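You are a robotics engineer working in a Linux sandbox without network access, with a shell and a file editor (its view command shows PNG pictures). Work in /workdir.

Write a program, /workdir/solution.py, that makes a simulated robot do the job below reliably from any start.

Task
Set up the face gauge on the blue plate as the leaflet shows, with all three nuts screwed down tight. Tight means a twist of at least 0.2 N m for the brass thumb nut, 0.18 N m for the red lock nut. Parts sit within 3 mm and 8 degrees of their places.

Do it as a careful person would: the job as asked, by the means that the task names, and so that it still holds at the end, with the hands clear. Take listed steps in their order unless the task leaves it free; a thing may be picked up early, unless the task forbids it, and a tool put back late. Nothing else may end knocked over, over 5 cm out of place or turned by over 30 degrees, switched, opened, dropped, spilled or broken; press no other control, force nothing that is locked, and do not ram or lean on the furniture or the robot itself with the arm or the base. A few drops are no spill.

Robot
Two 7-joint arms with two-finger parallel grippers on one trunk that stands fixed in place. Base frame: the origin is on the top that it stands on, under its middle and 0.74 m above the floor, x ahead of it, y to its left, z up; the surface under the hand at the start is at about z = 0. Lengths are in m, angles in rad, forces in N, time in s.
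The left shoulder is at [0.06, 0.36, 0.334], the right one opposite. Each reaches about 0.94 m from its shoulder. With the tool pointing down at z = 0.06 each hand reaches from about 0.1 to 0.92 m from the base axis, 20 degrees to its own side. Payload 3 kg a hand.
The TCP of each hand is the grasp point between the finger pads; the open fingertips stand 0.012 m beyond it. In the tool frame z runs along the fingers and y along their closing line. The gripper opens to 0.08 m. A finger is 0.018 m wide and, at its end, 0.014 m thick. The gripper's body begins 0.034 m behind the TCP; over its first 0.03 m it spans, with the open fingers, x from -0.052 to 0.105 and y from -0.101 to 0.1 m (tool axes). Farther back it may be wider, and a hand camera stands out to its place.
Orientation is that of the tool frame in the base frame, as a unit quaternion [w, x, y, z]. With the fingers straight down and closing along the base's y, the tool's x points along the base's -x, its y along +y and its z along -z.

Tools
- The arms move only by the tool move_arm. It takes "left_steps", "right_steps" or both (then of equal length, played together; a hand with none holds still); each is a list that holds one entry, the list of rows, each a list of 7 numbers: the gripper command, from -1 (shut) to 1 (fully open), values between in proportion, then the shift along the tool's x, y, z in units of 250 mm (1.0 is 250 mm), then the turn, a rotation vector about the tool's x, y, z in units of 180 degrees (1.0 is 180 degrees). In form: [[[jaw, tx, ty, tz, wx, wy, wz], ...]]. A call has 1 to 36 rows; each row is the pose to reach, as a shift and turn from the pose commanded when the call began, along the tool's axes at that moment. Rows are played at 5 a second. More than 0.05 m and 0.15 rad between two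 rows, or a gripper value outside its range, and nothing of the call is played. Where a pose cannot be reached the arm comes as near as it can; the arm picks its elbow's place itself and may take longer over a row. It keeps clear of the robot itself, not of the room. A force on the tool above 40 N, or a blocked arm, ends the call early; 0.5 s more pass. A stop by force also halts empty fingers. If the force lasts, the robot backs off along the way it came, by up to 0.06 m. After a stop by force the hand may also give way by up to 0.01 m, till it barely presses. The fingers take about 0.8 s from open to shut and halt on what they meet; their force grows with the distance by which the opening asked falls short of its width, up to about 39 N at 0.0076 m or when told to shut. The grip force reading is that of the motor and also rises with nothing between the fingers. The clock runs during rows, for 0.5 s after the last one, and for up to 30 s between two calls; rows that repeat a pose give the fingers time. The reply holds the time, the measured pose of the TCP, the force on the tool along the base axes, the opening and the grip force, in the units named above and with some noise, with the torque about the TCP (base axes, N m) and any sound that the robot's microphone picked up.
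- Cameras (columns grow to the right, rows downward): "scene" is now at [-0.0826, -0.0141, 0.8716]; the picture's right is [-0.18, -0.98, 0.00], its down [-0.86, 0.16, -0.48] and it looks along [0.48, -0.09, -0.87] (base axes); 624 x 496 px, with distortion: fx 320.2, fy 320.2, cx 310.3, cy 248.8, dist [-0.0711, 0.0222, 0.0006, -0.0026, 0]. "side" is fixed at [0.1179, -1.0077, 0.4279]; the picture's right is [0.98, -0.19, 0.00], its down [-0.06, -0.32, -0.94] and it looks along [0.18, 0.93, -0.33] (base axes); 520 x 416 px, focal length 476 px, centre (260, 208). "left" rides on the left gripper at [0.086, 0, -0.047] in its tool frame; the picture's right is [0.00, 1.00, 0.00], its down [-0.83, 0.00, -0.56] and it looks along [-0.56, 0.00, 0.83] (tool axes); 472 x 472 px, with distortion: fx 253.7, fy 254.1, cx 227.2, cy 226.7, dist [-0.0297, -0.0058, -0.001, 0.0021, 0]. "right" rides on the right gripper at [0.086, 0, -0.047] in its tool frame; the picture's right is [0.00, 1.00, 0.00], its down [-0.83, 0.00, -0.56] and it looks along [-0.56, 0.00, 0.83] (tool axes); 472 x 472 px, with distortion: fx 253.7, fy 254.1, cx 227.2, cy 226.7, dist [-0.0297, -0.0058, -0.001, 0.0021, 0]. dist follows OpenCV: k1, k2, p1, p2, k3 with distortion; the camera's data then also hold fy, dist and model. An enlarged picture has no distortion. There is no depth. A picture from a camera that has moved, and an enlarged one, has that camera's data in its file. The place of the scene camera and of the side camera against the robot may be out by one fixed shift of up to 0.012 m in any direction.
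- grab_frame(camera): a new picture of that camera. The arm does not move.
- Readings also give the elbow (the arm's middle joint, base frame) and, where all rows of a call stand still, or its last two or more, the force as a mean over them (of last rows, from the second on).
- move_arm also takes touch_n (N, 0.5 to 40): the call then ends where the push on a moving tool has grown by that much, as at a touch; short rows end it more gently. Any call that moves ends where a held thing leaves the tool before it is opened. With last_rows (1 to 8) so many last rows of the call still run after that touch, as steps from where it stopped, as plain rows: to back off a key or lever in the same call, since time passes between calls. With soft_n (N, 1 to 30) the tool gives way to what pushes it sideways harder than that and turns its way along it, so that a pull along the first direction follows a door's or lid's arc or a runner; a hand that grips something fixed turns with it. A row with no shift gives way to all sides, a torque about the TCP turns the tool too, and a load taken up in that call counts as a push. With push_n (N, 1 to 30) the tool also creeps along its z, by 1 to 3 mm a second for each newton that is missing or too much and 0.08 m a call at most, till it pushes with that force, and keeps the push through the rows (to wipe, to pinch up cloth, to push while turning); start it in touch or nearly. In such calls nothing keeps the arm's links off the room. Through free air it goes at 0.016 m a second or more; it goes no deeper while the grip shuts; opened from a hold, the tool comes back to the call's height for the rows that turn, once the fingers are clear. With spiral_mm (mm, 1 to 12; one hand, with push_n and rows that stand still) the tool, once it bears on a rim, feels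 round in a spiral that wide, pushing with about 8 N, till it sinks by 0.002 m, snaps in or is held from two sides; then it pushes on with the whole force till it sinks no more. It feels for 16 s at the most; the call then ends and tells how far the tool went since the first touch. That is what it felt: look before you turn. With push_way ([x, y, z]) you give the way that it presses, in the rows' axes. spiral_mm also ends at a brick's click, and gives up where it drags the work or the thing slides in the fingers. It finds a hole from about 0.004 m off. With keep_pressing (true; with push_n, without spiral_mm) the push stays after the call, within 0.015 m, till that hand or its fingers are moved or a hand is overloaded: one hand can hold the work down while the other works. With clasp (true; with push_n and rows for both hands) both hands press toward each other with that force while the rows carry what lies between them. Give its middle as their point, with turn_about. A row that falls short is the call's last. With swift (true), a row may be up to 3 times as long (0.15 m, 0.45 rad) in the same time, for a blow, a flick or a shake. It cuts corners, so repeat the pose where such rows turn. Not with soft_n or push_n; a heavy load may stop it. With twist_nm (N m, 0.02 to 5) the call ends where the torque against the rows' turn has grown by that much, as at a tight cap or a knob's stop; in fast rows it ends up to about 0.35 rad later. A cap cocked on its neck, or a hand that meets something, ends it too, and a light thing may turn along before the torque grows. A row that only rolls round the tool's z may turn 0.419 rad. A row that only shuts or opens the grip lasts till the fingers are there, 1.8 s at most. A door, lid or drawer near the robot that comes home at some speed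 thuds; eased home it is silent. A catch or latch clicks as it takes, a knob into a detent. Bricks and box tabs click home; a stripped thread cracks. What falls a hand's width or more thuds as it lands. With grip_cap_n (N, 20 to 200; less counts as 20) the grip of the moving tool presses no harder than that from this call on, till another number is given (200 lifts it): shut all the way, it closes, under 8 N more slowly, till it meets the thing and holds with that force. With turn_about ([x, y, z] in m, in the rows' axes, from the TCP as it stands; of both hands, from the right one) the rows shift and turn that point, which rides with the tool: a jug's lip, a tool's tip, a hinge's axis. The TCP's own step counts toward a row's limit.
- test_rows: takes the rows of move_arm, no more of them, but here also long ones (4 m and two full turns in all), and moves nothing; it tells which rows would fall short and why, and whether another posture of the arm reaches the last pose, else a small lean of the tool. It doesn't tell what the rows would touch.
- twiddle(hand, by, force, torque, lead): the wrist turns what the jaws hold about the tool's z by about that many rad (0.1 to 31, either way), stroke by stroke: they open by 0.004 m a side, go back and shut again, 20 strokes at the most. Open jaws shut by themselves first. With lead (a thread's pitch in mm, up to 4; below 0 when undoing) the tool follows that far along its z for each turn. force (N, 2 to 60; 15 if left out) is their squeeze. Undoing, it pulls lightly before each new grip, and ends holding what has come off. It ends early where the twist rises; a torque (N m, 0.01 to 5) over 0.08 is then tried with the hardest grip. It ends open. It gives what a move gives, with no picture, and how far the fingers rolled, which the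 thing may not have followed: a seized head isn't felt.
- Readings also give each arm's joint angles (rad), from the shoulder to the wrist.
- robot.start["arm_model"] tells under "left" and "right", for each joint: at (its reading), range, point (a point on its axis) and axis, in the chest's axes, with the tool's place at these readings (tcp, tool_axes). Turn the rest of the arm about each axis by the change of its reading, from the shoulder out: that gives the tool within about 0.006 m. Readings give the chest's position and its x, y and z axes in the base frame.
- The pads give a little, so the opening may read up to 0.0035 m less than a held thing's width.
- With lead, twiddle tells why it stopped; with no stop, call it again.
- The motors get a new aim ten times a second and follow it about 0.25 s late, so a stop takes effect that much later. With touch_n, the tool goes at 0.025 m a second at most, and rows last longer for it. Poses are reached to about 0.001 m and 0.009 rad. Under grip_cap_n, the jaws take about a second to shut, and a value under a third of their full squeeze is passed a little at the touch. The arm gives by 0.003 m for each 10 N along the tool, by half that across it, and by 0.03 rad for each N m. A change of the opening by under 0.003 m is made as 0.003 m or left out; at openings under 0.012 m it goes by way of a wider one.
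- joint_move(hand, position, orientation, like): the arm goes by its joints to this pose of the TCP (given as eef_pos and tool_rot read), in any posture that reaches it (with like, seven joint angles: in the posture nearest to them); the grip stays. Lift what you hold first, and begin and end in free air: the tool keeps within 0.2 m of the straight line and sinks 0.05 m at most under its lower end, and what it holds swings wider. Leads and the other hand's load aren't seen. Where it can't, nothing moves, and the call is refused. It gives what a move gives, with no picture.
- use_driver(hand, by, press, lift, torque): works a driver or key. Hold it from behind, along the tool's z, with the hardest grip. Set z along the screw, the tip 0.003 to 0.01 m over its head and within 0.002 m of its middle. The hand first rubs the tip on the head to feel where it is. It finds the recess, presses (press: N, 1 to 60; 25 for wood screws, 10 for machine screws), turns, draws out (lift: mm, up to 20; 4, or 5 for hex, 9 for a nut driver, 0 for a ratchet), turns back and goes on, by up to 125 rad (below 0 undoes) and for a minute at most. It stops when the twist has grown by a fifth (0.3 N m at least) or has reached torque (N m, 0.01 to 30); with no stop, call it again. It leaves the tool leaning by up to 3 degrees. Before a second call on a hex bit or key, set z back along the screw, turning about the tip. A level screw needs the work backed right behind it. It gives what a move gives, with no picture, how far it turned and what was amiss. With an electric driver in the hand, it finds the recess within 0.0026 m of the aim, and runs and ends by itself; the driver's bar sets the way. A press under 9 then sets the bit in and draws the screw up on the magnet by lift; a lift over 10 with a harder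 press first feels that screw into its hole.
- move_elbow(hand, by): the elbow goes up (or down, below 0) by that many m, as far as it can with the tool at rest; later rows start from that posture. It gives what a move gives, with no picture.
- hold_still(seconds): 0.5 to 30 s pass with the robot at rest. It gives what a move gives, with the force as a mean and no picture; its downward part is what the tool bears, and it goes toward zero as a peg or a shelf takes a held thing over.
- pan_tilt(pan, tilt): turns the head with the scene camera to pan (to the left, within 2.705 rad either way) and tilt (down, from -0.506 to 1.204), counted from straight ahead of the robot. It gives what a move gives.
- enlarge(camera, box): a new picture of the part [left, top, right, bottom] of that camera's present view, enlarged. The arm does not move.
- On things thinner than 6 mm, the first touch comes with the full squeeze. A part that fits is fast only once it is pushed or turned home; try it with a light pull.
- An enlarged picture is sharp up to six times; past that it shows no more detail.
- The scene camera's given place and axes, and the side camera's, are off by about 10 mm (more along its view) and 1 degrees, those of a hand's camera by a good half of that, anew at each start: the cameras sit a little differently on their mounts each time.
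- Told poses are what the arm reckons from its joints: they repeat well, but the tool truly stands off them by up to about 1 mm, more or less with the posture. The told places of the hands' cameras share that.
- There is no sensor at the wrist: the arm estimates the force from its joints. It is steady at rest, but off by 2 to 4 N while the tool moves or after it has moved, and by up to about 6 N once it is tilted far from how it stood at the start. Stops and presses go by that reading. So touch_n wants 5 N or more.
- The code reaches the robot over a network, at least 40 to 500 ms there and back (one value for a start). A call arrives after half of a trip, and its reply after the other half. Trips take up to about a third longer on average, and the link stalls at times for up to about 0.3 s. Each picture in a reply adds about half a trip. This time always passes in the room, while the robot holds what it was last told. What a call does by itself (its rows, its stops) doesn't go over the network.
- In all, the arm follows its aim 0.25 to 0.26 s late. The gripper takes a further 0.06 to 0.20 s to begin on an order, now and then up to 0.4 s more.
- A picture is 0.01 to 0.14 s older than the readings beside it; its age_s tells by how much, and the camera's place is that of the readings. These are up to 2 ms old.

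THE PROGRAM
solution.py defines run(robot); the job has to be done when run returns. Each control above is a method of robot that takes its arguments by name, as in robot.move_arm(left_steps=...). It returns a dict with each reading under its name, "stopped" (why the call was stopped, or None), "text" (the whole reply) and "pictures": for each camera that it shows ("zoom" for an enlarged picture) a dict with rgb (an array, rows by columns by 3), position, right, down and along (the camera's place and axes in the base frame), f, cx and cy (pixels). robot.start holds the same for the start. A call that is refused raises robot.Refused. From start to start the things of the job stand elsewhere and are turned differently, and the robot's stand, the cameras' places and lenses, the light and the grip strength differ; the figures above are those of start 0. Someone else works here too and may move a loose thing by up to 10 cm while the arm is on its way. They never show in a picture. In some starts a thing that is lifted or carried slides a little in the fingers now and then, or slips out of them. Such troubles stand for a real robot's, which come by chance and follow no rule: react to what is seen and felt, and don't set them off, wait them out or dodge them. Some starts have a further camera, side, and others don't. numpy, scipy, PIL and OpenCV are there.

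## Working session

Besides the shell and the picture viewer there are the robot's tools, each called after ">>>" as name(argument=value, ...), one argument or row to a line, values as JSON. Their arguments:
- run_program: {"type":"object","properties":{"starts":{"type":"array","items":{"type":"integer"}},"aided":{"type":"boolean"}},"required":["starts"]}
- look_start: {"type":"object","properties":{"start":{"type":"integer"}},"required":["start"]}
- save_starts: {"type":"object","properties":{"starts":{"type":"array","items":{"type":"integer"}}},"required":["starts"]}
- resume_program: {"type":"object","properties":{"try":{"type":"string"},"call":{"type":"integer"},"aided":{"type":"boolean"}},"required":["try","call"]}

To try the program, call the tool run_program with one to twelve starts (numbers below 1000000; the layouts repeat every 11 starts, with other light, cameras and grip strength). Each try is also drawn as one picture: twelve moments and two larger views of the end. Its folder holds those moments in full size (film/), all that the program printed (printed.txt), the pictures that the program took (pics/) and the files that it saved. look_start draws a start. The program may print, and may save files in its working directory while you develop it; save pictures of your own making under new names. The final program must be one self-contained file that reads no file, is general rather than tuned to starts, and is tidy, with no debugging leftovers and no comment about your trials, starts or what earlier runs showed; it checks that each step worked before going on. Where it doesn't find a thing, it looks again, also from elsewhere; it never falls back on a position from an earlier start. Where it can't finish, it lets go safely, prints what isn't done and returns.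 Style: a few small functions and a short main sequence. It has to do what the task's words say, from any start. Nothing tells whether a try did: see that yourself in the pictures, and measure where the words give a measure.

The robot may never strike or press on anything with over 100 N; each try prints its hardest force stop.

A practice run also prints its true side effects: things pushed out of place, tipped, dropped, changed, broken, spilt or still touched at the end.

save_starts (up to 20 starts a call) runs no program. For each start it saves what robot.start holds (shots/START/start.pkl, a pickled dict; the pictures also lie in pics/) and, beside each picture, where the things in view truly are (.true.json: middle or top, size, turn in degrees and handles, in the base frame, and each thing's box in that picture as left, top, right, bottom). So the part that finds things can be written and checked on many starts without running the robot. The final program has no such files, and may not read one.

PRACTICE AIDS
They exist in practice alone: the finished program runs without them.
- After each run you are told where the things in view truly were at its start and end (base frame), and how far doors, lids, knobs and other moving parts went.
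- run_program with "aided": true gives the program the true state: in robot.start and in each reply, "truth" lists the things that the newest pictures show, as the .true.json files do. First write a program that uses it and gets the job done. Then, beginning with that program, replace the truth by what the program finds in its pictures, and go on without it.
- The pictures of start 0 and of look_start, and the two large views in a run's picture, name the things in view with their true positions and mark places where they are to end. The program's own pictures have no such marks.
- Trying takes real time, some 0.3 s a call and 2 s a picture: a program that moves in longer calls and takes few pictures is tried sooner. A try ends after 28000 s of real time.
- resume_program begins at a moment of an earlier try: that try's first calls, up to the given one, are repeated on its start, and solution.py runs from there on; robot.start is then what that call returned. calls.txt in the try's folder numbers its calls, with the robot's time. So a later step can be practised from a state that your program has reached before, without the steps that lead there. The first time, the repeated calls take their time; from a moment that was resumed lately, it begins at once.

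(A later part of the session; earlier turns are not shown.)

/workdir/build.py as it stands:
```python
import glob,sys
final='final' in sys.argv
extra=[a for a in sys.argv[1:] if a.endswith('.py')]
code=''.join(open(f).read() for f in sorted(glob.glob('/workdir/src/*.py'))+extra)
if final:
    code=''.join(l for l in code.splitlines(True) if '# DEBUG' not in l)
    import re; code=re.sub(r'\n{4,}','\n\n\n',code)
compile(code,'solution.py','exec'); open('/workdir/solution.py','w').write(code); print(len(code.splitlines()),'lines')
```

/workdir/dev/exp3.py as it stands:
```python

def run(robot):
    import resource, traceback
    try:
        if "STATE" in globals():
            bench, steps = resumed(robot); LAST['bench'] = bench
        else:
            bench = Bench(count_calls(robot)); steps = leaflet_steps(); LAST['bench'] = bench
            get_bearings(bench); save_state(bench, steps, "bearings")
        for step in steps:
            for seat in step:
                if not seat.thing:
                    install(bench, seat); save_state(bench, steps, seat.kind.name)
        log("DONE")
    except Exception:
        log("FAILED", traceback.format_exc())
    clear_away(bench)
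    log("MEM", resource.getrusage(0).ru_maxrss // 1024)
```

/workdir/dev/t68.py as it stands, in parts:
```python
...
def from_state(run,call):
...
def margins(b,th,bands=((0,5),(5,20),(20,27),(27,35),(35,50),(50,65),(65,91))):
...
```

```bash
cd /workdir && export OMP_NUM_THREADS=1; cat /tmp/mock_a.txt | cut -c1-900 | tail -4; pgrep -af mock.py; ls runs | tail -4; grep -n "0.27\]" src/65_seats.py; grep -n "Slid\|slid" src/*.py | cut -c1-160
```

```text
    ['short left [0.295 0.04  0.093] *1', 'slip sleeve [ 0.23  -0.061  0.014] [0. 0. 1.] *1', 'slip clamp [0.212 0.073 0.006] [ 0.  0. -1.] *1', 'laid brass nut [ 0.19  -0.24   0.008] 0.2 *1', 'slip dial [ 0.261 -0.163  0.015] [ 0.  -1.   0.2] *1']
L3 s1 OK 238 s [2, 6, 62, 12, 46, 19, 9, 11, 6, 12, 15, 13, 3, 4, 16] {'move': 206, 'joint': 122, 'head': 1} 
    ['hand-over button', 'hand-over pilot', 'pilot: the pilot is not in the fingers', 'hand-over pilot'] 
    ['slip pilot [0.166 0.02  0.012] [1. 0. 0.] *1']
026_start223
026_start224
026_start228
027_start223
54:    spots = spots[np.min([np.linalg.norm(spots - arm.foot[:3, 3], axis=1) for arm in bench.arms], 0) > 0.27]
src/00_head.py:15:from numpy.lib.stride_tricks import sliding_window_view
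src/00_head.py:31:class Slid(Trouble):
src/35_finding.py:101:    def slide(self, shape, T, spot, margin):
src/35_finding.py:102:        """Score and pose of the best match as a model slides to all the places where it covers a pixel, give or take a margin."""
src/35_finding.py:110:        windows = sliding_window_view(self.padded, np.maximum(high - low, 0)[::-1] + 1, (1, 2))[..., ::step, ::step]
src/35_finding.py:124:                 for score, T in (self.slide(kind.shape, kind.lying(up, yaw, level), spot, margin) for yaw in kind.yaws(up))]
src/40_arms.py:115:            raise Slid(f"the {self.load.kind.name} has slid in the fingers")
src/40_arms.py:179:    def slide(self, step, **options):
src/40_arms.py:189:            self.slide(0.8 * miss)
src/70_handling.py:27:def measure_load(arm, slid=0.0):
src/70_handling.py:28:    """Finds how the held part really sits between the fingers; it may have slid a little, and by so much more."""
src/70_handling.py:31:    view = arm.look([points, points - slid * Z], border=0.008).within(arm.tool)
src/70_handling.py:34:    for down, aside, pitch in itertools.product(np.arange(0, 0.01 + slid, 3 * MM), (0, -3 * MM, 3 * MM), (0, -0.25, 0.25)):
src/70_handling.py:37:        too_wide = slid and box_distance(apply(T, thing.shape.cloud), hand_boxes(arm.span + 3 * MM)[:2]).min() < 0
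src/70_handling.py:39:        if options[0][0] > 0.55 and not slid:
src/75_taking.py:16:        arm.slide(T[:3, 3] - before[:3, 3], pace=0.004, hold=2, touch_n=8)
src/75_taking.py:39:    arm.slide(-0.02 * arm.tool[:3, 2], pace=0.007, hold=0)
src/75_taking.py:40:    arm.slide((0.02 - LOOK_BACK) * arm.tool[:3, 2])
src/75_taking.py:87:    arm.slide(hold.station.rise[1], pace=0.007, hold=0)
src/75_taking.py:88:    arm.slide(hold.station.rise[-1] - hold.station.rise[1])
src/75_taking.py:96:    arm.slide(-(above + 0.3 * MM) * Z, pace=0.003, hold=2, touch_n=force)
src/75_taking.py:112:        arm.slide((goal[2, 3] + seat.depth + 0.018 - arm.tool[2, 3]) * Z, pace=0.01)
src/75_taking.py:143:        arm.slide((level - arm.tool[2, 3]) * Z)
src/80_job.py:99:    """Forgets where a lost thing was, looks at one that has slid, and lifts the hands and their load clear of the work."""
src/80_job.py:104:        if arm.load and isinstance(trouble, Slid):
src/80_job.py:105:            measure_load(arm, slid=0.018)
src/80_job.py:109:            arm.slide(rise * Z, pace=0.015, touch_n=10)
```

```bash
cd /workdir && export OMP_NUM_THREADS=1
cp -r src dev/bak/src_$(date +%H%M); python build.py dev/harness.py dev/exp3.py
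```

```text
2252 lines
```

>>> run_program(
  starts=[221,222,229,230,223,220,236,238],
  aided=true,
)

```text
start 221: the program ran to its end; ended at 672 s after 471 calls; force stops 0; side effects: fx clamp is still touched; picture: runs/028_start221/film.png
truly, at the start (base frame, m): rest button middle [0.135, 0.172, 0.012], turned 163.0 degrees; rest button middle [0.457, 0.045, 0.012], turned -16.0 degrees; rest button middle [0.412, 0.122, 0.012], turned -98.0 degrees; centring pilot middle [0.426, 0.324, 0.025], turned -140.0 degrees; green-banded ring middle [0.132, -0.081, 0.008], turned 12.0 degrees; riser sleeve middle [0.398, -0.341, 0.014], turned -44.0 degrees; strap clamp middle [0.116, 0.083, 0.006], turned 141.0 degrees; riser sleeve middle [0.212, -0.268, 0.014], turned 145.0 degrees; strap clamp middle [0.373, -0.239, 0.006], turned 159.0 degrees; square column middle [0.269, 0.181, 0.056], turned -88.0 degrees; dial gauge middle [0.449, -0.063, 0.015], turned 174.0 degrees; brass thumb nut middle [0.2, -0.056, 0.008], turned 37.0 degrees; brass thumb nut middle [0.366, -0.419, 0.008], turned 122.0 degrees; red lock nut middle [0.191, -0.199, 0.008], turned -117.0 degrees; leaflet middle [0.628, -0.076, 0.133], turned -91.0 degrees; dial stand middle [0.425, 0.19, 0.025], turned -90.0 degrees
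truly, at the end (base frame, m): rest button middle [0.285, -0.027, 0.022], turned 177.0 degrees; rest button middle [0.315, -0.01, 0.022], turned -88.0 degrees; rest button middle [0.285, 0.007, 0.022], turned -173.0 degrees; centring pilot middle [0.295, -0.01, 0.032], turned -155.0 degrees; green-banded ring middle [0.295, -0.01, 0.042], turned 40.0 degrees; riser sleeve middle [0.295, -0.06, 0.036], turned -46.0 degrees; strap clamp middle [0.116, 0.122, 0.092], turned 141.0 degrees; riser sleeve middle [0.295, 0.04, 0.036], turned 174.0 degrees; strap clamp middle [0.296, 0.039, 0.055], turned 90.0 degrees; square column middle [0.269, 0.181, 0.056], turned -88.0 degrees; dial gauge middle [0.449, -0.063, 0.015], turned 174.0 degrees; brass thumb nut middle [0.2, -0.056, 0.008], turned 37.0 degrees; brass thumb nut middle [0.366, -0.419, 0.008], turned 122.0 degrees; red lock nut middle [0.191, -0.199, 0.008], turned -117.0 degrees; pin rack middle [0.244, 0.196, 0.011], turned -88.0 degrees; dial stand middle [0.425, 0.19, 0.025], turned -90.0 degrees
clamp: there is no room to lay the clamp down
clamp: there is no room to lay the clamp down
clamp: there is no room to lay the clamp down
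clamp: there is no room to lay the clamp down
clamp: there is no room to lay the clamp down
clamp: there is no room to lay the clamp down
clamp: there is no room to lay the clamp down
clamp: there is no room to lay the clamp down
clamp: there is no room to lay the clamp down
clamp: there is no room to lay the clamp down
clamp: there is no room to lay the clamp down
clamp: there is no room to lay the clamp down
clamp: there is no room to lay the clamp down
clamp: there is no room to lay the clamp down
clamp: there is no room to lay the clamp down
clamp: there is no room to lay the clamp down
clamp: there is no room to lay the clamp down
clamp: there is no room to lay the clamp down
clamp: there is no room to lay the clamp down
clamp: there is no room to lay the clamp down
clamp: there is no room to lay the clamp down
clamp: there is no room to lay the clamp down
clamp: there is no room to lay the clamp down
clamp: there is no room to lay the clamp down
clamp: there is no room to lay the clamp down
clamp: there is no room to lay the clamp down
clamp: there is no room to lay the clamp down
clamp: there is no room to lay the clamp down
clamp: there is no room to lay the clamp down
clamp: there is no room to lay the clamp down
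clamp: there is no room to lay the clamp down
clamp: there is no room to lay the clamp down
clamp: there is no room to lay the clamp down
clamp: there is no room to lay the clamp down
clamp: there is no room to lay the clamp down
clamp: there is no room to lay the clamp down
clamp: there is no room to lay the clamp down
clamp: there is no room to lay the clamp down
clamp: there is no room to lay the clamp down
there is no room to lay the clamp down
there is no room to lay the clamp down
there is no room to lay the clamp down

start 222: the program ran to its end; ended at 1389 s after 560 calls; force stops 0; side effects: none; picture: runs/028_start222/film.png
truly, at the start (base frame, m): rest button middle [0.249, 0.206, 0.012], turned 35.0 degrees; rest button middle [0.441, 0.183, 0.012], turned 104.0 degrees; rest button middle [0.16, 0.258, 0.012], turned 139.0 degrees; centring pilot middle [0.393, 0.405, 0.025], turned 50.0 degrees; green-banded ring middle [0.275, -0.127, 0.008], turned -81.0 degrees; riser sleeve middle [0.14, 0.12, 0.014], turned -130.0 degrees; strap clamp middle [0.347, -0.255, 0.006], turned 36.0 degrees; riser sleeve middle [0.059, -0.189, 0.014], turned 32.0 degrees; strap clamp middle [0.457, 0.017, 0.006], turned 89.0 degrees; square column middle [0.331, 0.302, 0.056], turned -90.0 degrees; dial gauge middle [0.192, 0.296, 0.015], turned 90.0 degrees; brass thumb nut middle [0.211, 0.1, 0.008], turned 23.0 degrees; brass thumb nut middle [0.143, 0.062, 0.008], turned -138.0 degrees; red lock nut middle [0.178, -0.04, 0.008], turned -156.0 degrees; leaflet middle [0.616, 0.118, 0.133], turned -87.0 degrees; dial stand middle [0.425, 0.29, 0.025], turned -90.0 degrees
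truly, at the end (base frame, m): rest button middle [0.315, 0.09, 0.022], turned -11.0 degrees; rest button middle [0.285, 0.107, 0.022], turned -76.0 degrees; rest button middle [0.285, 0.073, 0.022], turned -112.0 degrees; centring pilot middle [0.295, 0.09, 0.032], turned -25.0 degrees; green-banded ring middle [0.295, 0.09, 0.042], turned -50.0 degrees; riser sleeve middle [0.295, 0.14, 0.036], turned -180.0 degrees; strap clamp middle [0.295, 0.041, 0.055], turned -90.0 degrees; riser sleeve middle [0.295, 0.04, 0.036], turned 46.0 degrees; strap clamp middle [0.295, 0.14, 0.055], turned 90.0 degrees; square column middle [0.372, 0.09, 0.056], turned -92.0 degrees; dial gauge middle [0.345, 0.091, 0.096], turned -91.0 degrees; brass thumb nut middle [0.295, 0.14, 0.068], turned 62.0 degrees; brass thumb nut middle [0.295, 0.04, 0.068], turned 84.0 degrees; red lock nut middle [0.372, 0.09, 0.101], turned -167.0 degrees

start 229: the program ran to its end; ended at 1426 s after 544 calls; force stops 0; side effects: none; picture: runs/028_start229/film.png
truly, at the start (base frame, m): rest button middle [0.193, 0.096, 0.012], turned 134.0 degrees; rest button middle [0.072, 0.202, 0.012], turned -175.0 degrees; rest button middle [0.373, 0.006, 0.012], turned -28.0 degrees; centring pilot middle [0.123, 0.196, 0.025], turned -16.0 degrees; green-banded ring middle [0.22, -0.36, 0.008], turned 138.0 degrees; riser sleeve middle [0.393, -0.129, 0.014], turned 150.0 degrees; strap clamp middle [0.261, -0.135, 0.006], turned 128.0 degrees; riser sleeve middle [0.323, -0.255, 0.014], turned -164.0 degrees; strap clamp middle [0.121, 0.091, 0.006], turned -140.0 degrees; square column middle [0.277, 0.242, 0.056], turned -85.0 degrees; dial gauge middle [0.324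, 0.4, 0.015], turned -11.0 degrees; brass thumb nut middle [0.189, -0.246, 0.008], turned 174.0 degrees; brass thumb nut middle [0.054, -0.201, 0.008], turned 171.0 degrees; red lock nut middle [0.417, -0.178, 0.008], turned 16.0 degrees; leaflet middle [0.554, -0.098, 0.133], turned -89.0 degrees; dial stand middle [0.375, 0.24, 0.025], turned -90.0 degrees
truly, at the end (base frame, m): rest button middle [0.265, 0.04, 0.022], turned 28.0 degrees; rest button middle [0.235, 0.023, 0.022], turned -69.0 degrees; rest button middle [0.235, 0.057, 0.022], turned 167.0 degrees; centring pilot middle [0.245, 0.04, 0.032], turned -31.0 degrees; green-banded ring middle [0.245, 0.04, 0.042], turned 47.0 degrees; riser sleeve middle [0.246, 0.09, 0.036], turned -180.0 degrees; strap clamp middle [0.245, -0.009, 0.055], turned -92.0 degrees; riser sleeve middle [0.245, -0.01, 0.036], turned -158.0 degrees; strap clamp middle [0.245, 0.09, 0.055], turned 90.0 degrees; square column middle [0.322, 0.04, 0.056], turned -92.0 degrees; dial gauge middle [0.295, 0.041, 0.096], turned -91.0 degrees; brass thumb nut middle [0.245, 0.09, 0.068], turned -99.0 degrees; brass thumb nut middle [0.245, -0.01, 0.068], turned -177.0 degrees; red lock nut middle [0.322, 0.04, 0.101], turned -42.0 degrees

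start 230: the program ran to its end; ended at 1326 s after 564 calls; force stops 0; side effects: none; picture: runs/028_start230/film.png
truly, at the start (base frame, m): rest button middle [0.506, 0.297, 0.012], turned -49.0 degrees; rest button middle [0.162, 0.204, 0.012], turned 112.0 degrees; rest button middle [0.484, -0.012, 0.012], turned -146.0 degrees; centring pilot middle [0.221, -0.048, 0.025], turned 146.0 degrees; green-banded ring middle [0.279, -0.166, 0.008], turned -37.0 degrees; riser sleeve middle [0.163, -0.038, 0.014], turned -172.0 degrees; strap clamp middle [0.192, 0.073, 0.006], turned 98.0 degrees; riser sleeve middle [0.369, -0.315, 0.014], turned -35.0 degrees; strap clamp middle [0.464, -0.1, 0.006], turned -26.0 degrees; square column middle [0.322, 0.22, 0.056], turned -83.0 degrees; dial gauge middle [0.328, -0.175, 0.015], turned 8.0 degrees; brass thumb nut middle [0.377, -0.457, 0.008], turned 137.0 degrees; brass thumb nut middle [0.078, -0.215, 0.008], turned -57.0 degrees; red lock nut middle [0.413, -0.196, 0.008], turned 17.0 degrees; leaflet middle [0.62, -0.082, 0.133], turned -91.0 degrees; dial stand middle [0.425, 0.19, 0.025], turned -90.0 degrees
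truly, at the end (base frame, m): rest button middle [0.285, -0.027, 0.022], turned -158.0 degrees; rest button middle [0.285, 0.007, 0.022], turned -105.0 degrees; rest button middle [0.315, -0.01, 0.022], turned -104.0 degrees; centring pilot middle [0.295, -0.01, 0.032], turned 161.0 degrees; green-banded ring middle [0.295, -0.01, 0.042], turned -30.0 degrees; riser sleeve middle [0.295, 0.04, 0.036], turned 165.0 degrees; strap clamp middle [0.295, 0.04, 0.055], turned 90.0 degrees; riser sleeve middle [0.295, -0.06, 0.036], turned -28.0 degrees; strap clamp middle [0.294, -0.058, 0.055], turned -90.0 degrees; square column middle [0.372, -0.01, 0.056], turned -92.0 degrees; dial gauge middle [0.345, -0.009, 0.096], turned -91.0 degrees; brass thumb nut middle [0.295, 0.04, 0.068], turned 177.0 degrees; brass thumb nut middle [0.295, -0.06, 0.068], turned -25.0 degrees; red lock nut middle [0.372, -0.01, 0.101], turned 22.0 degrees

start 223: the program ran to its end; ended at 1817 s after 686 calls; force stops 0; side effects: none; picture: runs/028_start223/film.png
truly, at the start (base frame, m): rest button middle [0.128, 0.251, 0.012], turned -125.0 degrees; rest button middle [0.175, 0.032, 0.006], turned 90.0 degrees; rest button middle [0.398, -0.041, 0.012], turned -115.0 degrees; centring pilot middle [0.147, 0.086, 0.012], turned 90.0 degrees; green-banded ring middle [0.181, -0.348, 0.008], turned -165.0 degrees; riser sleeve middle [0.118, 0.119, 0.014], turned 168.0 degrees; strap clamp middle [0.231, -0.138, 0.006], turned 116.0 degrees; riser sleeve middle [0.14, -0.061, 0.014], turned 137.0 degrees; strap clamp middle [0.106, 0.021, 0.006], turned 146.0 degrees; square column middle [0.259, 0.277, 0.056], turned -84.0 degrees; dial gauge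 middle [0.344, 0.018, 0.042], turned 131.0 degrees; brass thumb nut middle [0.343, -0.113, 0.008], turned -173.0 degrees; brass thumb nut middle [0.194, -0.221, 0.008], turned 96.0 degrees; red lock nut middle [0.068, -0.187, 0.008], turned -3.0 degrees; leaflet middle [0.556, -0.109, 0.133], turned -97.0 degrees; dial stand middle [0.375, 0.24, 0.025], turned -90.0 degrees
truly, at the end (base frame, m): rest button middle [0.235, 0.057, 0.022], turned 123.0 degrees; rest button middle [0.265, 0.04, 0.022], turned -144.0 degrees; centring pilot middle [0.245, 0.04, 0.032], turned -134.0 degrees; green-banded ring middle [0.245, 0.04, 0.042], turned -94.0 degrees; riser sleeve middle [0.245, 0.09, 0.036], turned 126.0 degrees; strap clamp middle [0.245, 0.089, 0.055], turned 89.0 degrees; riser sleeve middle [0.245, -0.01, 0.036], turned -160.0 degrees; strap clamp middle [0.245, -0.01, 0.055], turned -91.0 degrees; square column middle [0.322, 0.04, 0.056], turned -90.0 degrees; dial gauge middle [0.295, 0.04, 0.096], turned -89.0 degrees; brass thumb nut middle [0.245, 0.09, 0.068], turned 168.0 degrees; brass thumb nut middle [0.245, -0.01, 0.068], turned 114.0 degrees; red lock nut middle [0.321, 0.04, 0.102], turned 40.0 degrees
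ring: the ring did not go into its seat
clamp: the fingers did not close on the clamp
column: the column has slid in the fingers
red nut: the red nut is not in the fingers

start 220: the program ran to its end; ended at 1586 s after 608 calls; force stops 0; side effects: none; picture: runs/028_start220/film.png
truly, at the start (base frame, m): rest button middle [0.146, 0.073, 0.012], turned 83.0 degrees; rest button middle [0.204, -0.111, 0.012], turned -16.0 degrees; rest button middle [0.353, 0.063, 0.006], turned 91.0 degrees; centring pilot middle [0.308, 0.01, 0.019], turned 44.0 degrees; green-banded ring middle [0.447, -0.401, 0.008], turned -4.0 degrees; riser sleeve middle [0.29, -0.276, 0.014], turned -121.0 degrees; strap clamp middle [0.138, -0.066, 0.006], turned -81.0 degrees; riser sleeve middle [0.382, -0.468, 0.014], turned -30.0 degrees; strap clamp middle [0.474, -0.173, 0.006], turned -56.0 degrees; square column middle [0.307, 0.102, 0.056], turned -91.0 degrees; dial gauge middle [0.462, -0.019, 0.015], turned -128.0 degrees; brass thumb nut middle [0.321, -0.401, 0.008], turned 93.0 degrees; brass thumb nut middle [0.175, -0.157, 0.008], turned 173.0 degrees; red lock nut middle [0.416, -0.318, 0.008], turned -51.0 degrees; leaflet middle [0.628, -0.205, 0.133], turned -90.0 degrees; dial stand middle [0.425, 0.09, 0.025], turned -90.0 degrees
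truly, at the end (base frame, m): rest button middle [0.285, -0.093, 0.022], turned -127.0 degrees; rest button middle [0.314, -0.11, 0.022], turned 14.0 degrees; centring pilot middle [0.295, -0.11, 0.032], turned -30.0 degrees; green-banded ring middle [0.295, -0.11, 0.042], turned 55.0 degrees; riser sleeve middle [0.295, -0.06, 0.036], turned -106.0 degrees; strap clamp middle [0.294, -0.06, 0.055], turned 90.0 degrees; riser sleeve middle [0.295, -0.16, 0.036], turned 20.0 degrees; strap clamp middle [0.295, -0.159, 0.055], turned -91.0 degrees; square column middle [0.372, -0.11, 0.056], turned -91.0 degrees; dial gauge middle [0.345, -0.11, 0.096], turned -91.0 degrees; brass thumb nut middle [0.295, -0.16, 0.068], turned -9.0 degrees; brass thumb nut middle [0.295, -0.06, 0.068], turned -116.0 degrees; red lock nut middle [0.371, -0.11, 0.102], turned -62.0 degrees

start 236: the program ran to its end; ended at 1658 s after 579 calls; force stops 0; side effects: none; picture: runs/028_start236/film.png
truly, at the start (base frame, m): rest button middle [0.214, 0.1, 0.012], turned -4.0 degrees; rest button middle [0.346, 0.297, 0.012], turned 121.0 degrees; rest button middle [0.477, 0.212, 0.012], turned 95.0 degrees; centring pilot middle [0.089, 0.002, 0.025], turned 29.0 degrees; green-banded ring middle [0.434, -0.452, 0.008], turned 149.0 degrees; riser sleeve middle [0.425, -0.118, 0.014], turned -43.0 degrees; strap clamp middle [0.154, -0.019, 0.006], turned -12.0 degrees; riser sleeve middle [0.201, -0.167, 0.014], turned 101.0 degrees; strap clamp middle [0.298, -0.317, 0.006], turned -19.0 degrees; square column middle [0.319, 0.166, 0.056], turned -89.0 degrees; dial gauge middle [0.441, -0.036, 0.031], turned 84.0 degrees; brass thumb nut middle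 [0.351, -0.24, 0.008], turned -90.0 degrees; brass thumb nut middle [0.275, -0.407, 0.008], turned 63.0 degrees; red lock nut middle [0.085, -0.227, 0.008], turned 119.0 degrees; leaflet middle [0.609, -0.117, 0.133], turned -91.0 degrees; dial stand middle [0.425, 0.14, 0.025], turned -90.0 degrees
truly, at the end (base frame, m): rest button middle [0.315, -0.06, 0.022], turned -92.0 degrees; rest button middle [0.285, -0.077, 0.022], turned 153.0 degrees; rest button middle [0.285, -0.043, 0.022], turned 25.0 degrees; centring pilot middle [0.295, -0.06, 0.032], turned -16.0 degrees; green-banded ring middle [0.295, -0.06, 0.042], turned -134.0 degrees; riser sleeve middle [0.295, -0.01, 0.036], turned -14.0 degrees; strap clamp middle [0.295, -0.011, 0.055], turned 88.0 degrees; riser sleeve middle [0.295, -0.11, 0.036], turned 115.0 degrees; strap clamp middle [0.295, -0.108, 0.055], turned -90.0 degrees; square column middle [0.372, -0.06, 0.056], turned -92.0 degrees; dial gauge middle [0.345, -0.059, 0.096], turned -92.0 degrees; brass thumb nut middle [0.295, -0.01, 0.068], turned 82.0 degrees; brass thumb nut middle [0.295, -0.11, 0.068], turned -46.0 degrees; red lock nut middle [0.372, -0.06, 0.101], turned 171.0 degrees

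start 238: the program ran to its end; ended at 1431 s after 556 calls; force stops 0; side effects: none; picture: runs/028_start238/film.png
truly, at the start (base frame, m): rest button middle [0.119, 0.032, 0.012], turned 35.0 degrees; rest button middle [0.377, 0.331, 0.012], turned -175.0 degrees; rest button middle [0.446, 0.054, 0.012], turned 112.0 degrees; centring pilot middle [0.079, 0.195, 0.025], turned 142.0 degrees; green-banded ring middle [-0.024, -0.18, 0.008], turned 2.0 degrees; riser sleeve middle [0.391, 0.037, 0.014], turned 166.0 degrees; strap clamp middle [0.251, -0.235, 0.006], turned -118.0 degrees; riser sleeve middle [0.302, -0.093, 0.014], turned 108.0 degrees; strap clamp middle [0.159, -0.164, 0.006], turned 119.0 degrees; square column middle [0.265, 0.255, 0.056], turned -90.0 degrees; dial gauge middle [0.345, 0.157, 0.015], turned 59.0 degrees; brass thumb nut middle [0.356, -0.119, 0.008], turned 31.0 degrees; brass thumb nut middle [0.309, -0.232, 0.008], turned -139.0 degrees; red lock nut middle [0.357, -0.172, 0.008], turned -57.0 degrees; leaflet middle [0.583, 0.01, 0.133], turned -90.0 degrees; dial stand middle [0.375, 0.24, 0.025], turned -90.0 degrees
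truly, at the end (base frame, m): rest button middle [0.265, 0.04, 0.022], turned -55.0 degrees; rest button middle [0.235, 0.023, 0.022], turned 65.0 degrees; rest button middle [0.235, 0.057, 0.022], turned -23.0 degrees; centring pilot middle [0.245, 0.04, 0.032], turned 111.0 degrees; green-banded ring middle [0.245, 0.04, 0.042], turned -133.0 degrees; riser sleeve middle [0.245, 0.09, 0.036], turned -165.0 degrees; strap clamp middle [0.245, -0.009, 0.055], turned -91.0 degrees; riser sleeve middle [0.245, -0.01, 0.036], turned 107.0 degrees; strap clamp middle [0.245, 0.089, 0.055], turned 88.0 degrees; square column middle [0.322, 0.04, 0.056], turned -92.0 degrees; dial gauge middle [0.295, 0.04, 0.096], turned -91.0 degrees; brass thumb nut middle [0.245, 0.09, 0.068], turned 40.0 degrees; brass thumb nut middle [0.245, -0.01, 0.068], turned -128.0 degrees; red lock nut middle [0.322, 0.04, 0.102], turned -88.0 degrees
ring: the right arm found no way
```

```bash
cd /workdir; grep -v "] check \|] found " runs/028_start221/log.txt | cut -c1-220 | awk '/STATE clamp/{f=1} f' | head -24; ls runs/028_start221/*.pkl | grep state | tail -2; echo; grep -v "] check \|] found " runs/028_start223/log.txt | cut -c1-200 | grep -B12 -A14 "did not go into"
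```

```text
[ 812| 87] STATE clamp 294
[ 816| 89] direct None
[ 817| 90] relay None
[ 828| 91] inspect 48 clamp [0.85, 0.85, 0.76, 0.76, 0.26, 0.25, 0.84] [-0.6, -0.5, -0.0] [0.0, -0.0, 1.0]
[ 831| 94] direct None
[ 831| 94] relay None
[ 833| 96] shift aside clamp
[ 833| 96] hold clamp [0.117, 0.0823, 0.0055] right tcp [1.0, -0.0, 13.5] z [0.0, 0.0, -1.0] x [-0.0, 1.0, 0.0] w 60 c 1.1 0.8628 0.008
[ 854| 97] inspect 49 clamp [0.84, 0.84, 0.69, 0.69, 0.41, 0.39, 0.83] [-1.0, -0.3, -0.0] [0.0, 0.0, 1.0]
[ 861| 98] in None [-0.1, 0.06, -0.58, -0.01, 0.01, -0.15]
[ 864| 98] closed right 59.3 of 59.7 29.2 [0.6, -0.3, 1.4]
[ 870| 98] in hand 50 clamp 0.7155 1 [0.27, -0.06, 0.27, 0.13, 0.39, -0.17]
[ 870| 98] TROUBLE there is no room to lay the clamp down
[ 873| 98] deliver None tcp [0.9, -0.1, 13.3] z [0.0, -0.01, -1.0] x [0.0, 1.0, -0.0] w 60 c 0.0
[ 876| 98] in hand 51 clamp 0.7229 1 [-0.15, 0.01, 0.08, -0.04, -0.09, -0.1]
[ 879| 98] in hand 52 clamp 0.7249 1 [0.07, -0.03, -0.04, -0.06, -0.01, -0.07]
[ 879| 98] TROUBLE there is no room to lay the clamp down
[ 879| 98] deliver None tcp [0.9, -0.1, 13.3] z [0.0, -0.01, -1.0] x [0.0, 1.0, -0.0] w 60 c 0.0
[ 882| 98] in hand 53 clamp 0.7279 1 [-0.14, 0.02, 0.09, -0.03, -0.06, -0.06]
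[ 886| 99] in hand 54 clamp 0.7274 1 [0.05, -0.01, -0.03, 0.01, 0.01, -0.01]
[ 886| 99] TROUBLE there is no room to lay the clamp down
[ 886| 99] deliver None tcp [0.9, 0.0, 13.4] z [0.0, -0.0, -1.0] x [0.0, 1.0, -0.0] w 60 c 0.0
[ 889| 99] in hand 55 clamp 0.7307 1 [0.02, -0.0, -0.01, 0.01, 0.01, 0.01]
[ 893| 99] in hand 56 clamp 0.7238 1 [-0.02, 0.01, 0.01, 0.0, -0.01, 0.0]
runs/028_start221/state_65.pkl
runs/028_start221/state_97.pkl

[ 961|164] lowered False [-0.2, -0.16, 0.07] [1.7, -2.0, 0.8]
[ 972|168] direct 1.6485
[ 972|168] hold ring [0.34, -0.24, 0.0076] left tcp [-0.0, 0.0, 14.0] z [0.0, 0.0, -1.0] x [-1.0, 0.0, -0.0] w 52 c 1.1 0.0914 0.008
[ 983|168] inspect 43 ring [0.22, 0.72, 0.26, 0.24, 0.71] [-17.1, -10.4, 0.1] [-0.0, 0.0, 1.0]
[ 986|172] direct 1.5938
[1001|172] in None [-0.34, -0.54, 0.34, -0.0, -0.03, -0.24]
[1003|172] closed left 51.1 of 52.1 28.3 [2.0, -1.1, 1.8]
[1010|174] deliver 0.3364 tcp [0.4, -0.7, 14.3] z [-0.0, 0.0, -1.0] x [0.5, 0.9, 0.0] w 52 c 0.0
[1028|174] plate 44 0.844 [-0.07, -0.54, -0.21, -0.03, -0.0, 0.02]
[1031|174] in hand 45 ring 0.8568 1 [0.35, 0.69, -0.46, 0.08, 0.01, -0.07]
[1045|174] lowered True [-0.05, -0.18, 3.12] [2.2, -0.7, -0.9]
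[1060|174] spiral stopped in row 4 (left hand): it sank and bears again, or is held from two sides; the commanded pose is now the measured one [-0.98, -0.89, 3.72] [3.9, 1.6, -0.7]
[1063|174] TROUBLE the ring did not go into its seat
[1066|175] deliver 0.2643 tcp [-0.4, -0.6, 13.9] z [-0.0, 0.0, -1.0] x [0.5, 0.9, 0.0] w 52 c 0.0
[1079|176] plate 46 0.8288 [-0.17, -0.4, -0.36, -0.02, 0.0, 0.01]
[1084|176] in hand 47 ring 0.8491 36 [-0.01, 0.02, 3.21, 0.0, 0.27, -0.04]
[1099|176] lowered False [0.4, -0.12, 0.06] [0.4, -0.6, -0.8]
[1106|176] plate 48 0.7544 [-0.4, -0.55, -0.46, 0.01, 0.0, -0.0]
[1109|177] seated 49 0.8613 [0.2, -0.11, -0.34, -0.05, 0.16, 0.1] t 653.5
[1109|177] STATE ring 311
[1114|182] direct 3.7336
[1114|182] hold sleeve [0.1184, 0.1206, 0.0137] right tcp [-0.0, 0.0, 21.0] z [0.0, 0.0, -1.0] x [-1.0, 0.0, -0.0] w 18 c 0.8 0.6111 0.008
[1136|184] inspect 50 sleeve [0.77, 0.76, 0.27, 0.27, 0.76] [-0.8, -0.3, 0.0] [-0.0, 0.0, 1.0]
[1147|185] in None [-0.11, -0.13, -0.15, 0.08, -0.07, 0.25]
[1149|185] closed right 17.5 of 18.04 28.0 [-1.2, 0.3, 0.3]
[1157|186] deliver 1.5878 tcp [0.0, -0.0, 21.0] z [0.01, -0.0, -1.0] x [0.7, -0.7, 0.0] w 18 c 0.0
[1172|186] plate 51 0.7417 [-0.07, 0.18, -0.24, -0.06, 0.02, -0.01]
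```

```bash
cd /workdir && wc -l src/* && cat src/65_seats*
```

```text
   106 src/00_head.py
    16 src/05_debug.py
   101 src/10_shapes.py
    67 src/20_models.py
    43 src/25_kinds.py
   178 src/30_vision.py
   222 src/35_finding.py
   249 src/40_arms.py
   167 src/50_world.py
   255 src/55_grips.py
   214 src/60_bench.py
    85 src/65_seats.py
    93 src/70_handling.py
   241 src/75_taking.py
   134 src/80_job.py
    27 src/90_main.py
  2198 total


# ---------------------------------------------------------------- the leaflet

class Seat:
    """Where a part belongs: on the plate or on the column (mm), how deep it goes in, and for a nut its thread and twist."""

    def __init__(self, name, x, y, z, depth, yaw=0, on_column=False, lead=0.0, twist=0.0):
        self.kind, self.place = KINDS[name], shift(x * MM, y * MM, z * MM) @ turn(yaw * DEG * Z)
        self.depth, self.on_column, self.lead, self.twist = depth * MM, on_column, lead, twist
        self.thing, self.slack = None, False

    def pose(self, plate, column):
        return (KINDS["column"].nearest(column, plate) if self.on_column else plate) @ self.place

    def fill(self, thing, T):
        self.thing, thing.seated, thing.pose = thing, True, T


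def leaflet_steps():
    """The seats of each step of the leaflet, in its order."""
    return [[Seat("button", *hole, 0, 12) for hole in BUTTON_HOLES],
            [Seat("pilot", 0, 0, 0, 15.4)],
            [Seat("ring", 0, 0, 12, 22)],
            [Seat("sleeve", *stud, 0, 51.4) for stud in STUDS],
            [Seat("clamp", *stud, 27.4, 24, yaw=-90 * np.sign(stud[1])) for stud in STUDS],
            [Seat("brass nut", *stud, 38.4, 13, lead=1.25, twist=0.2) for stud in STUDS],
            [Seat("column", *SOCKET, 0, 17)],
            [Seat("dial", 0, 0, 58.2, 26.2, on_column=True)],
            [Seat("red nut", 0, 0, 72.1, 12.3, on_column=True, lead=1.0, twist=0.18)]]


def seat_pose(bench, seat):
    column = next((thing.pose for thing in bench.things if thing.shape is COLUMN), None)
    return seat.pose(bench.plate, column)


def seat_station(bench, thing, seat, above=0.0):
    poses = shift(z=above) @ seat_pose(bench, seat) @ symmetries(thing.kind)
    return Station(bench, thing, poses, seat.depth, turning=seat.lead > 0)


def own_station(bench, thing):
    """Where a thing lies; one that is round and upright is taken as lined up with whatever stands nearest to it."""
    if thing.kind.order == ROUND and abs(thing.pose[2, 2]) > 0.99:
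        _, beside = min(bench.solids(thing), key=lambda solid: solid[0].distance(apply(inverse(solid[1]), [thing.middle()]))[0])
        thing.pose = thing.pose @ turn(np.sign(thing.pose[2, 2]) * (heading(beside) - heading(thing.pose)) * Z)
    return Station(bench, thing, thing.pose @ symmetries(thing.kind), taking=True)


def spare_station(bench, thing, near):
    """A free spot on the table a little way from a point, with all the ways in which a thing may be laid there."""
    spots = block(range(190, 461, 30), range(-420, 421, 30), [0])
    spots = spots[np.min([np.linalg.norm(spots - arm.foot[:3, 3], axis=1) for arm in bench.arms], 0) > 0.27]
    room = cKDTree(Obstacles(bench.solids()).points[:, :2]).query(spots[:, :2])[0] - thing.shape.radius
    spot = spots[np.argmin(np.abs(np.linalg.norm((spots - near)[:, :2], axis=1) - 0.06) - 10 * np.minimum(room, 0.09))]
    rests = [shift(z=0.5 * MM) @ thing.kind.lying(up, 0) @ S for up in thing.kind.rests
             for S in symmetries(thing.kind)[:1 if abs(up[2]) > 0.99 else None]]
    options = [(T, 0) for T in rests] + [(shift(z=2 * MM) @ T, 4) for T in rests if thing.in_hand is not None]
    if thing.in_hand is not None:
        # As a last resort it is let go just over the table, however it hangs from the fingers.
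        reach = max(apply(thing.in_hand, thing.shape.corners)[:, 2].max(), 0.012)
        options.append((shift(z=reach + 2 * MM) @ DOWN @ thing.in_hand, 20))
    options = [(turn(yaw * DEG * Z) @ T, cost) for T, cost in options for yaw in range(0, 360, 30)]
    poses = [shift(*(spot - apply(T, thing.shape.middle))[:2]) @ T for T, _ in options]
    return Station(bench, thing, poses, costs=np.array([cost for _, cost in options]))


def plan_pick(bench, thing, seat):
    """The hold with which to pick up a thing so that it can go to its seat, by a hand-over if need be; or None."""
    source, target = own_station(bench, thing), seat_station(bench, thing, seat)
    best = one_handed(bench.arms, thing.kind, source, target)
    log("direct", best and best[0])  # DEBUG
    if not best or best[0] > 14:
        best = two_handed(bench, thing.kind, ranked(thing.kind, source),
                          lambda grip: [hold for hold in (source.hold(arm, grip) for arm in bench.arms) if hold], target,
                          best[0] - 2 if best else TOO_COSTLY) or best
        log("relay", best and (best[0], *map(describe, best[2:])))  # DEBUG


def plan_shift(bench, thing):
    """The hold with which to pick up a thing so that it can be laid on a free spot; or None."""
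    best = one_handed(bench.arms, thing.kind, own_station(bench, thing), spare_station(bench, thing, thing.middle()))
```

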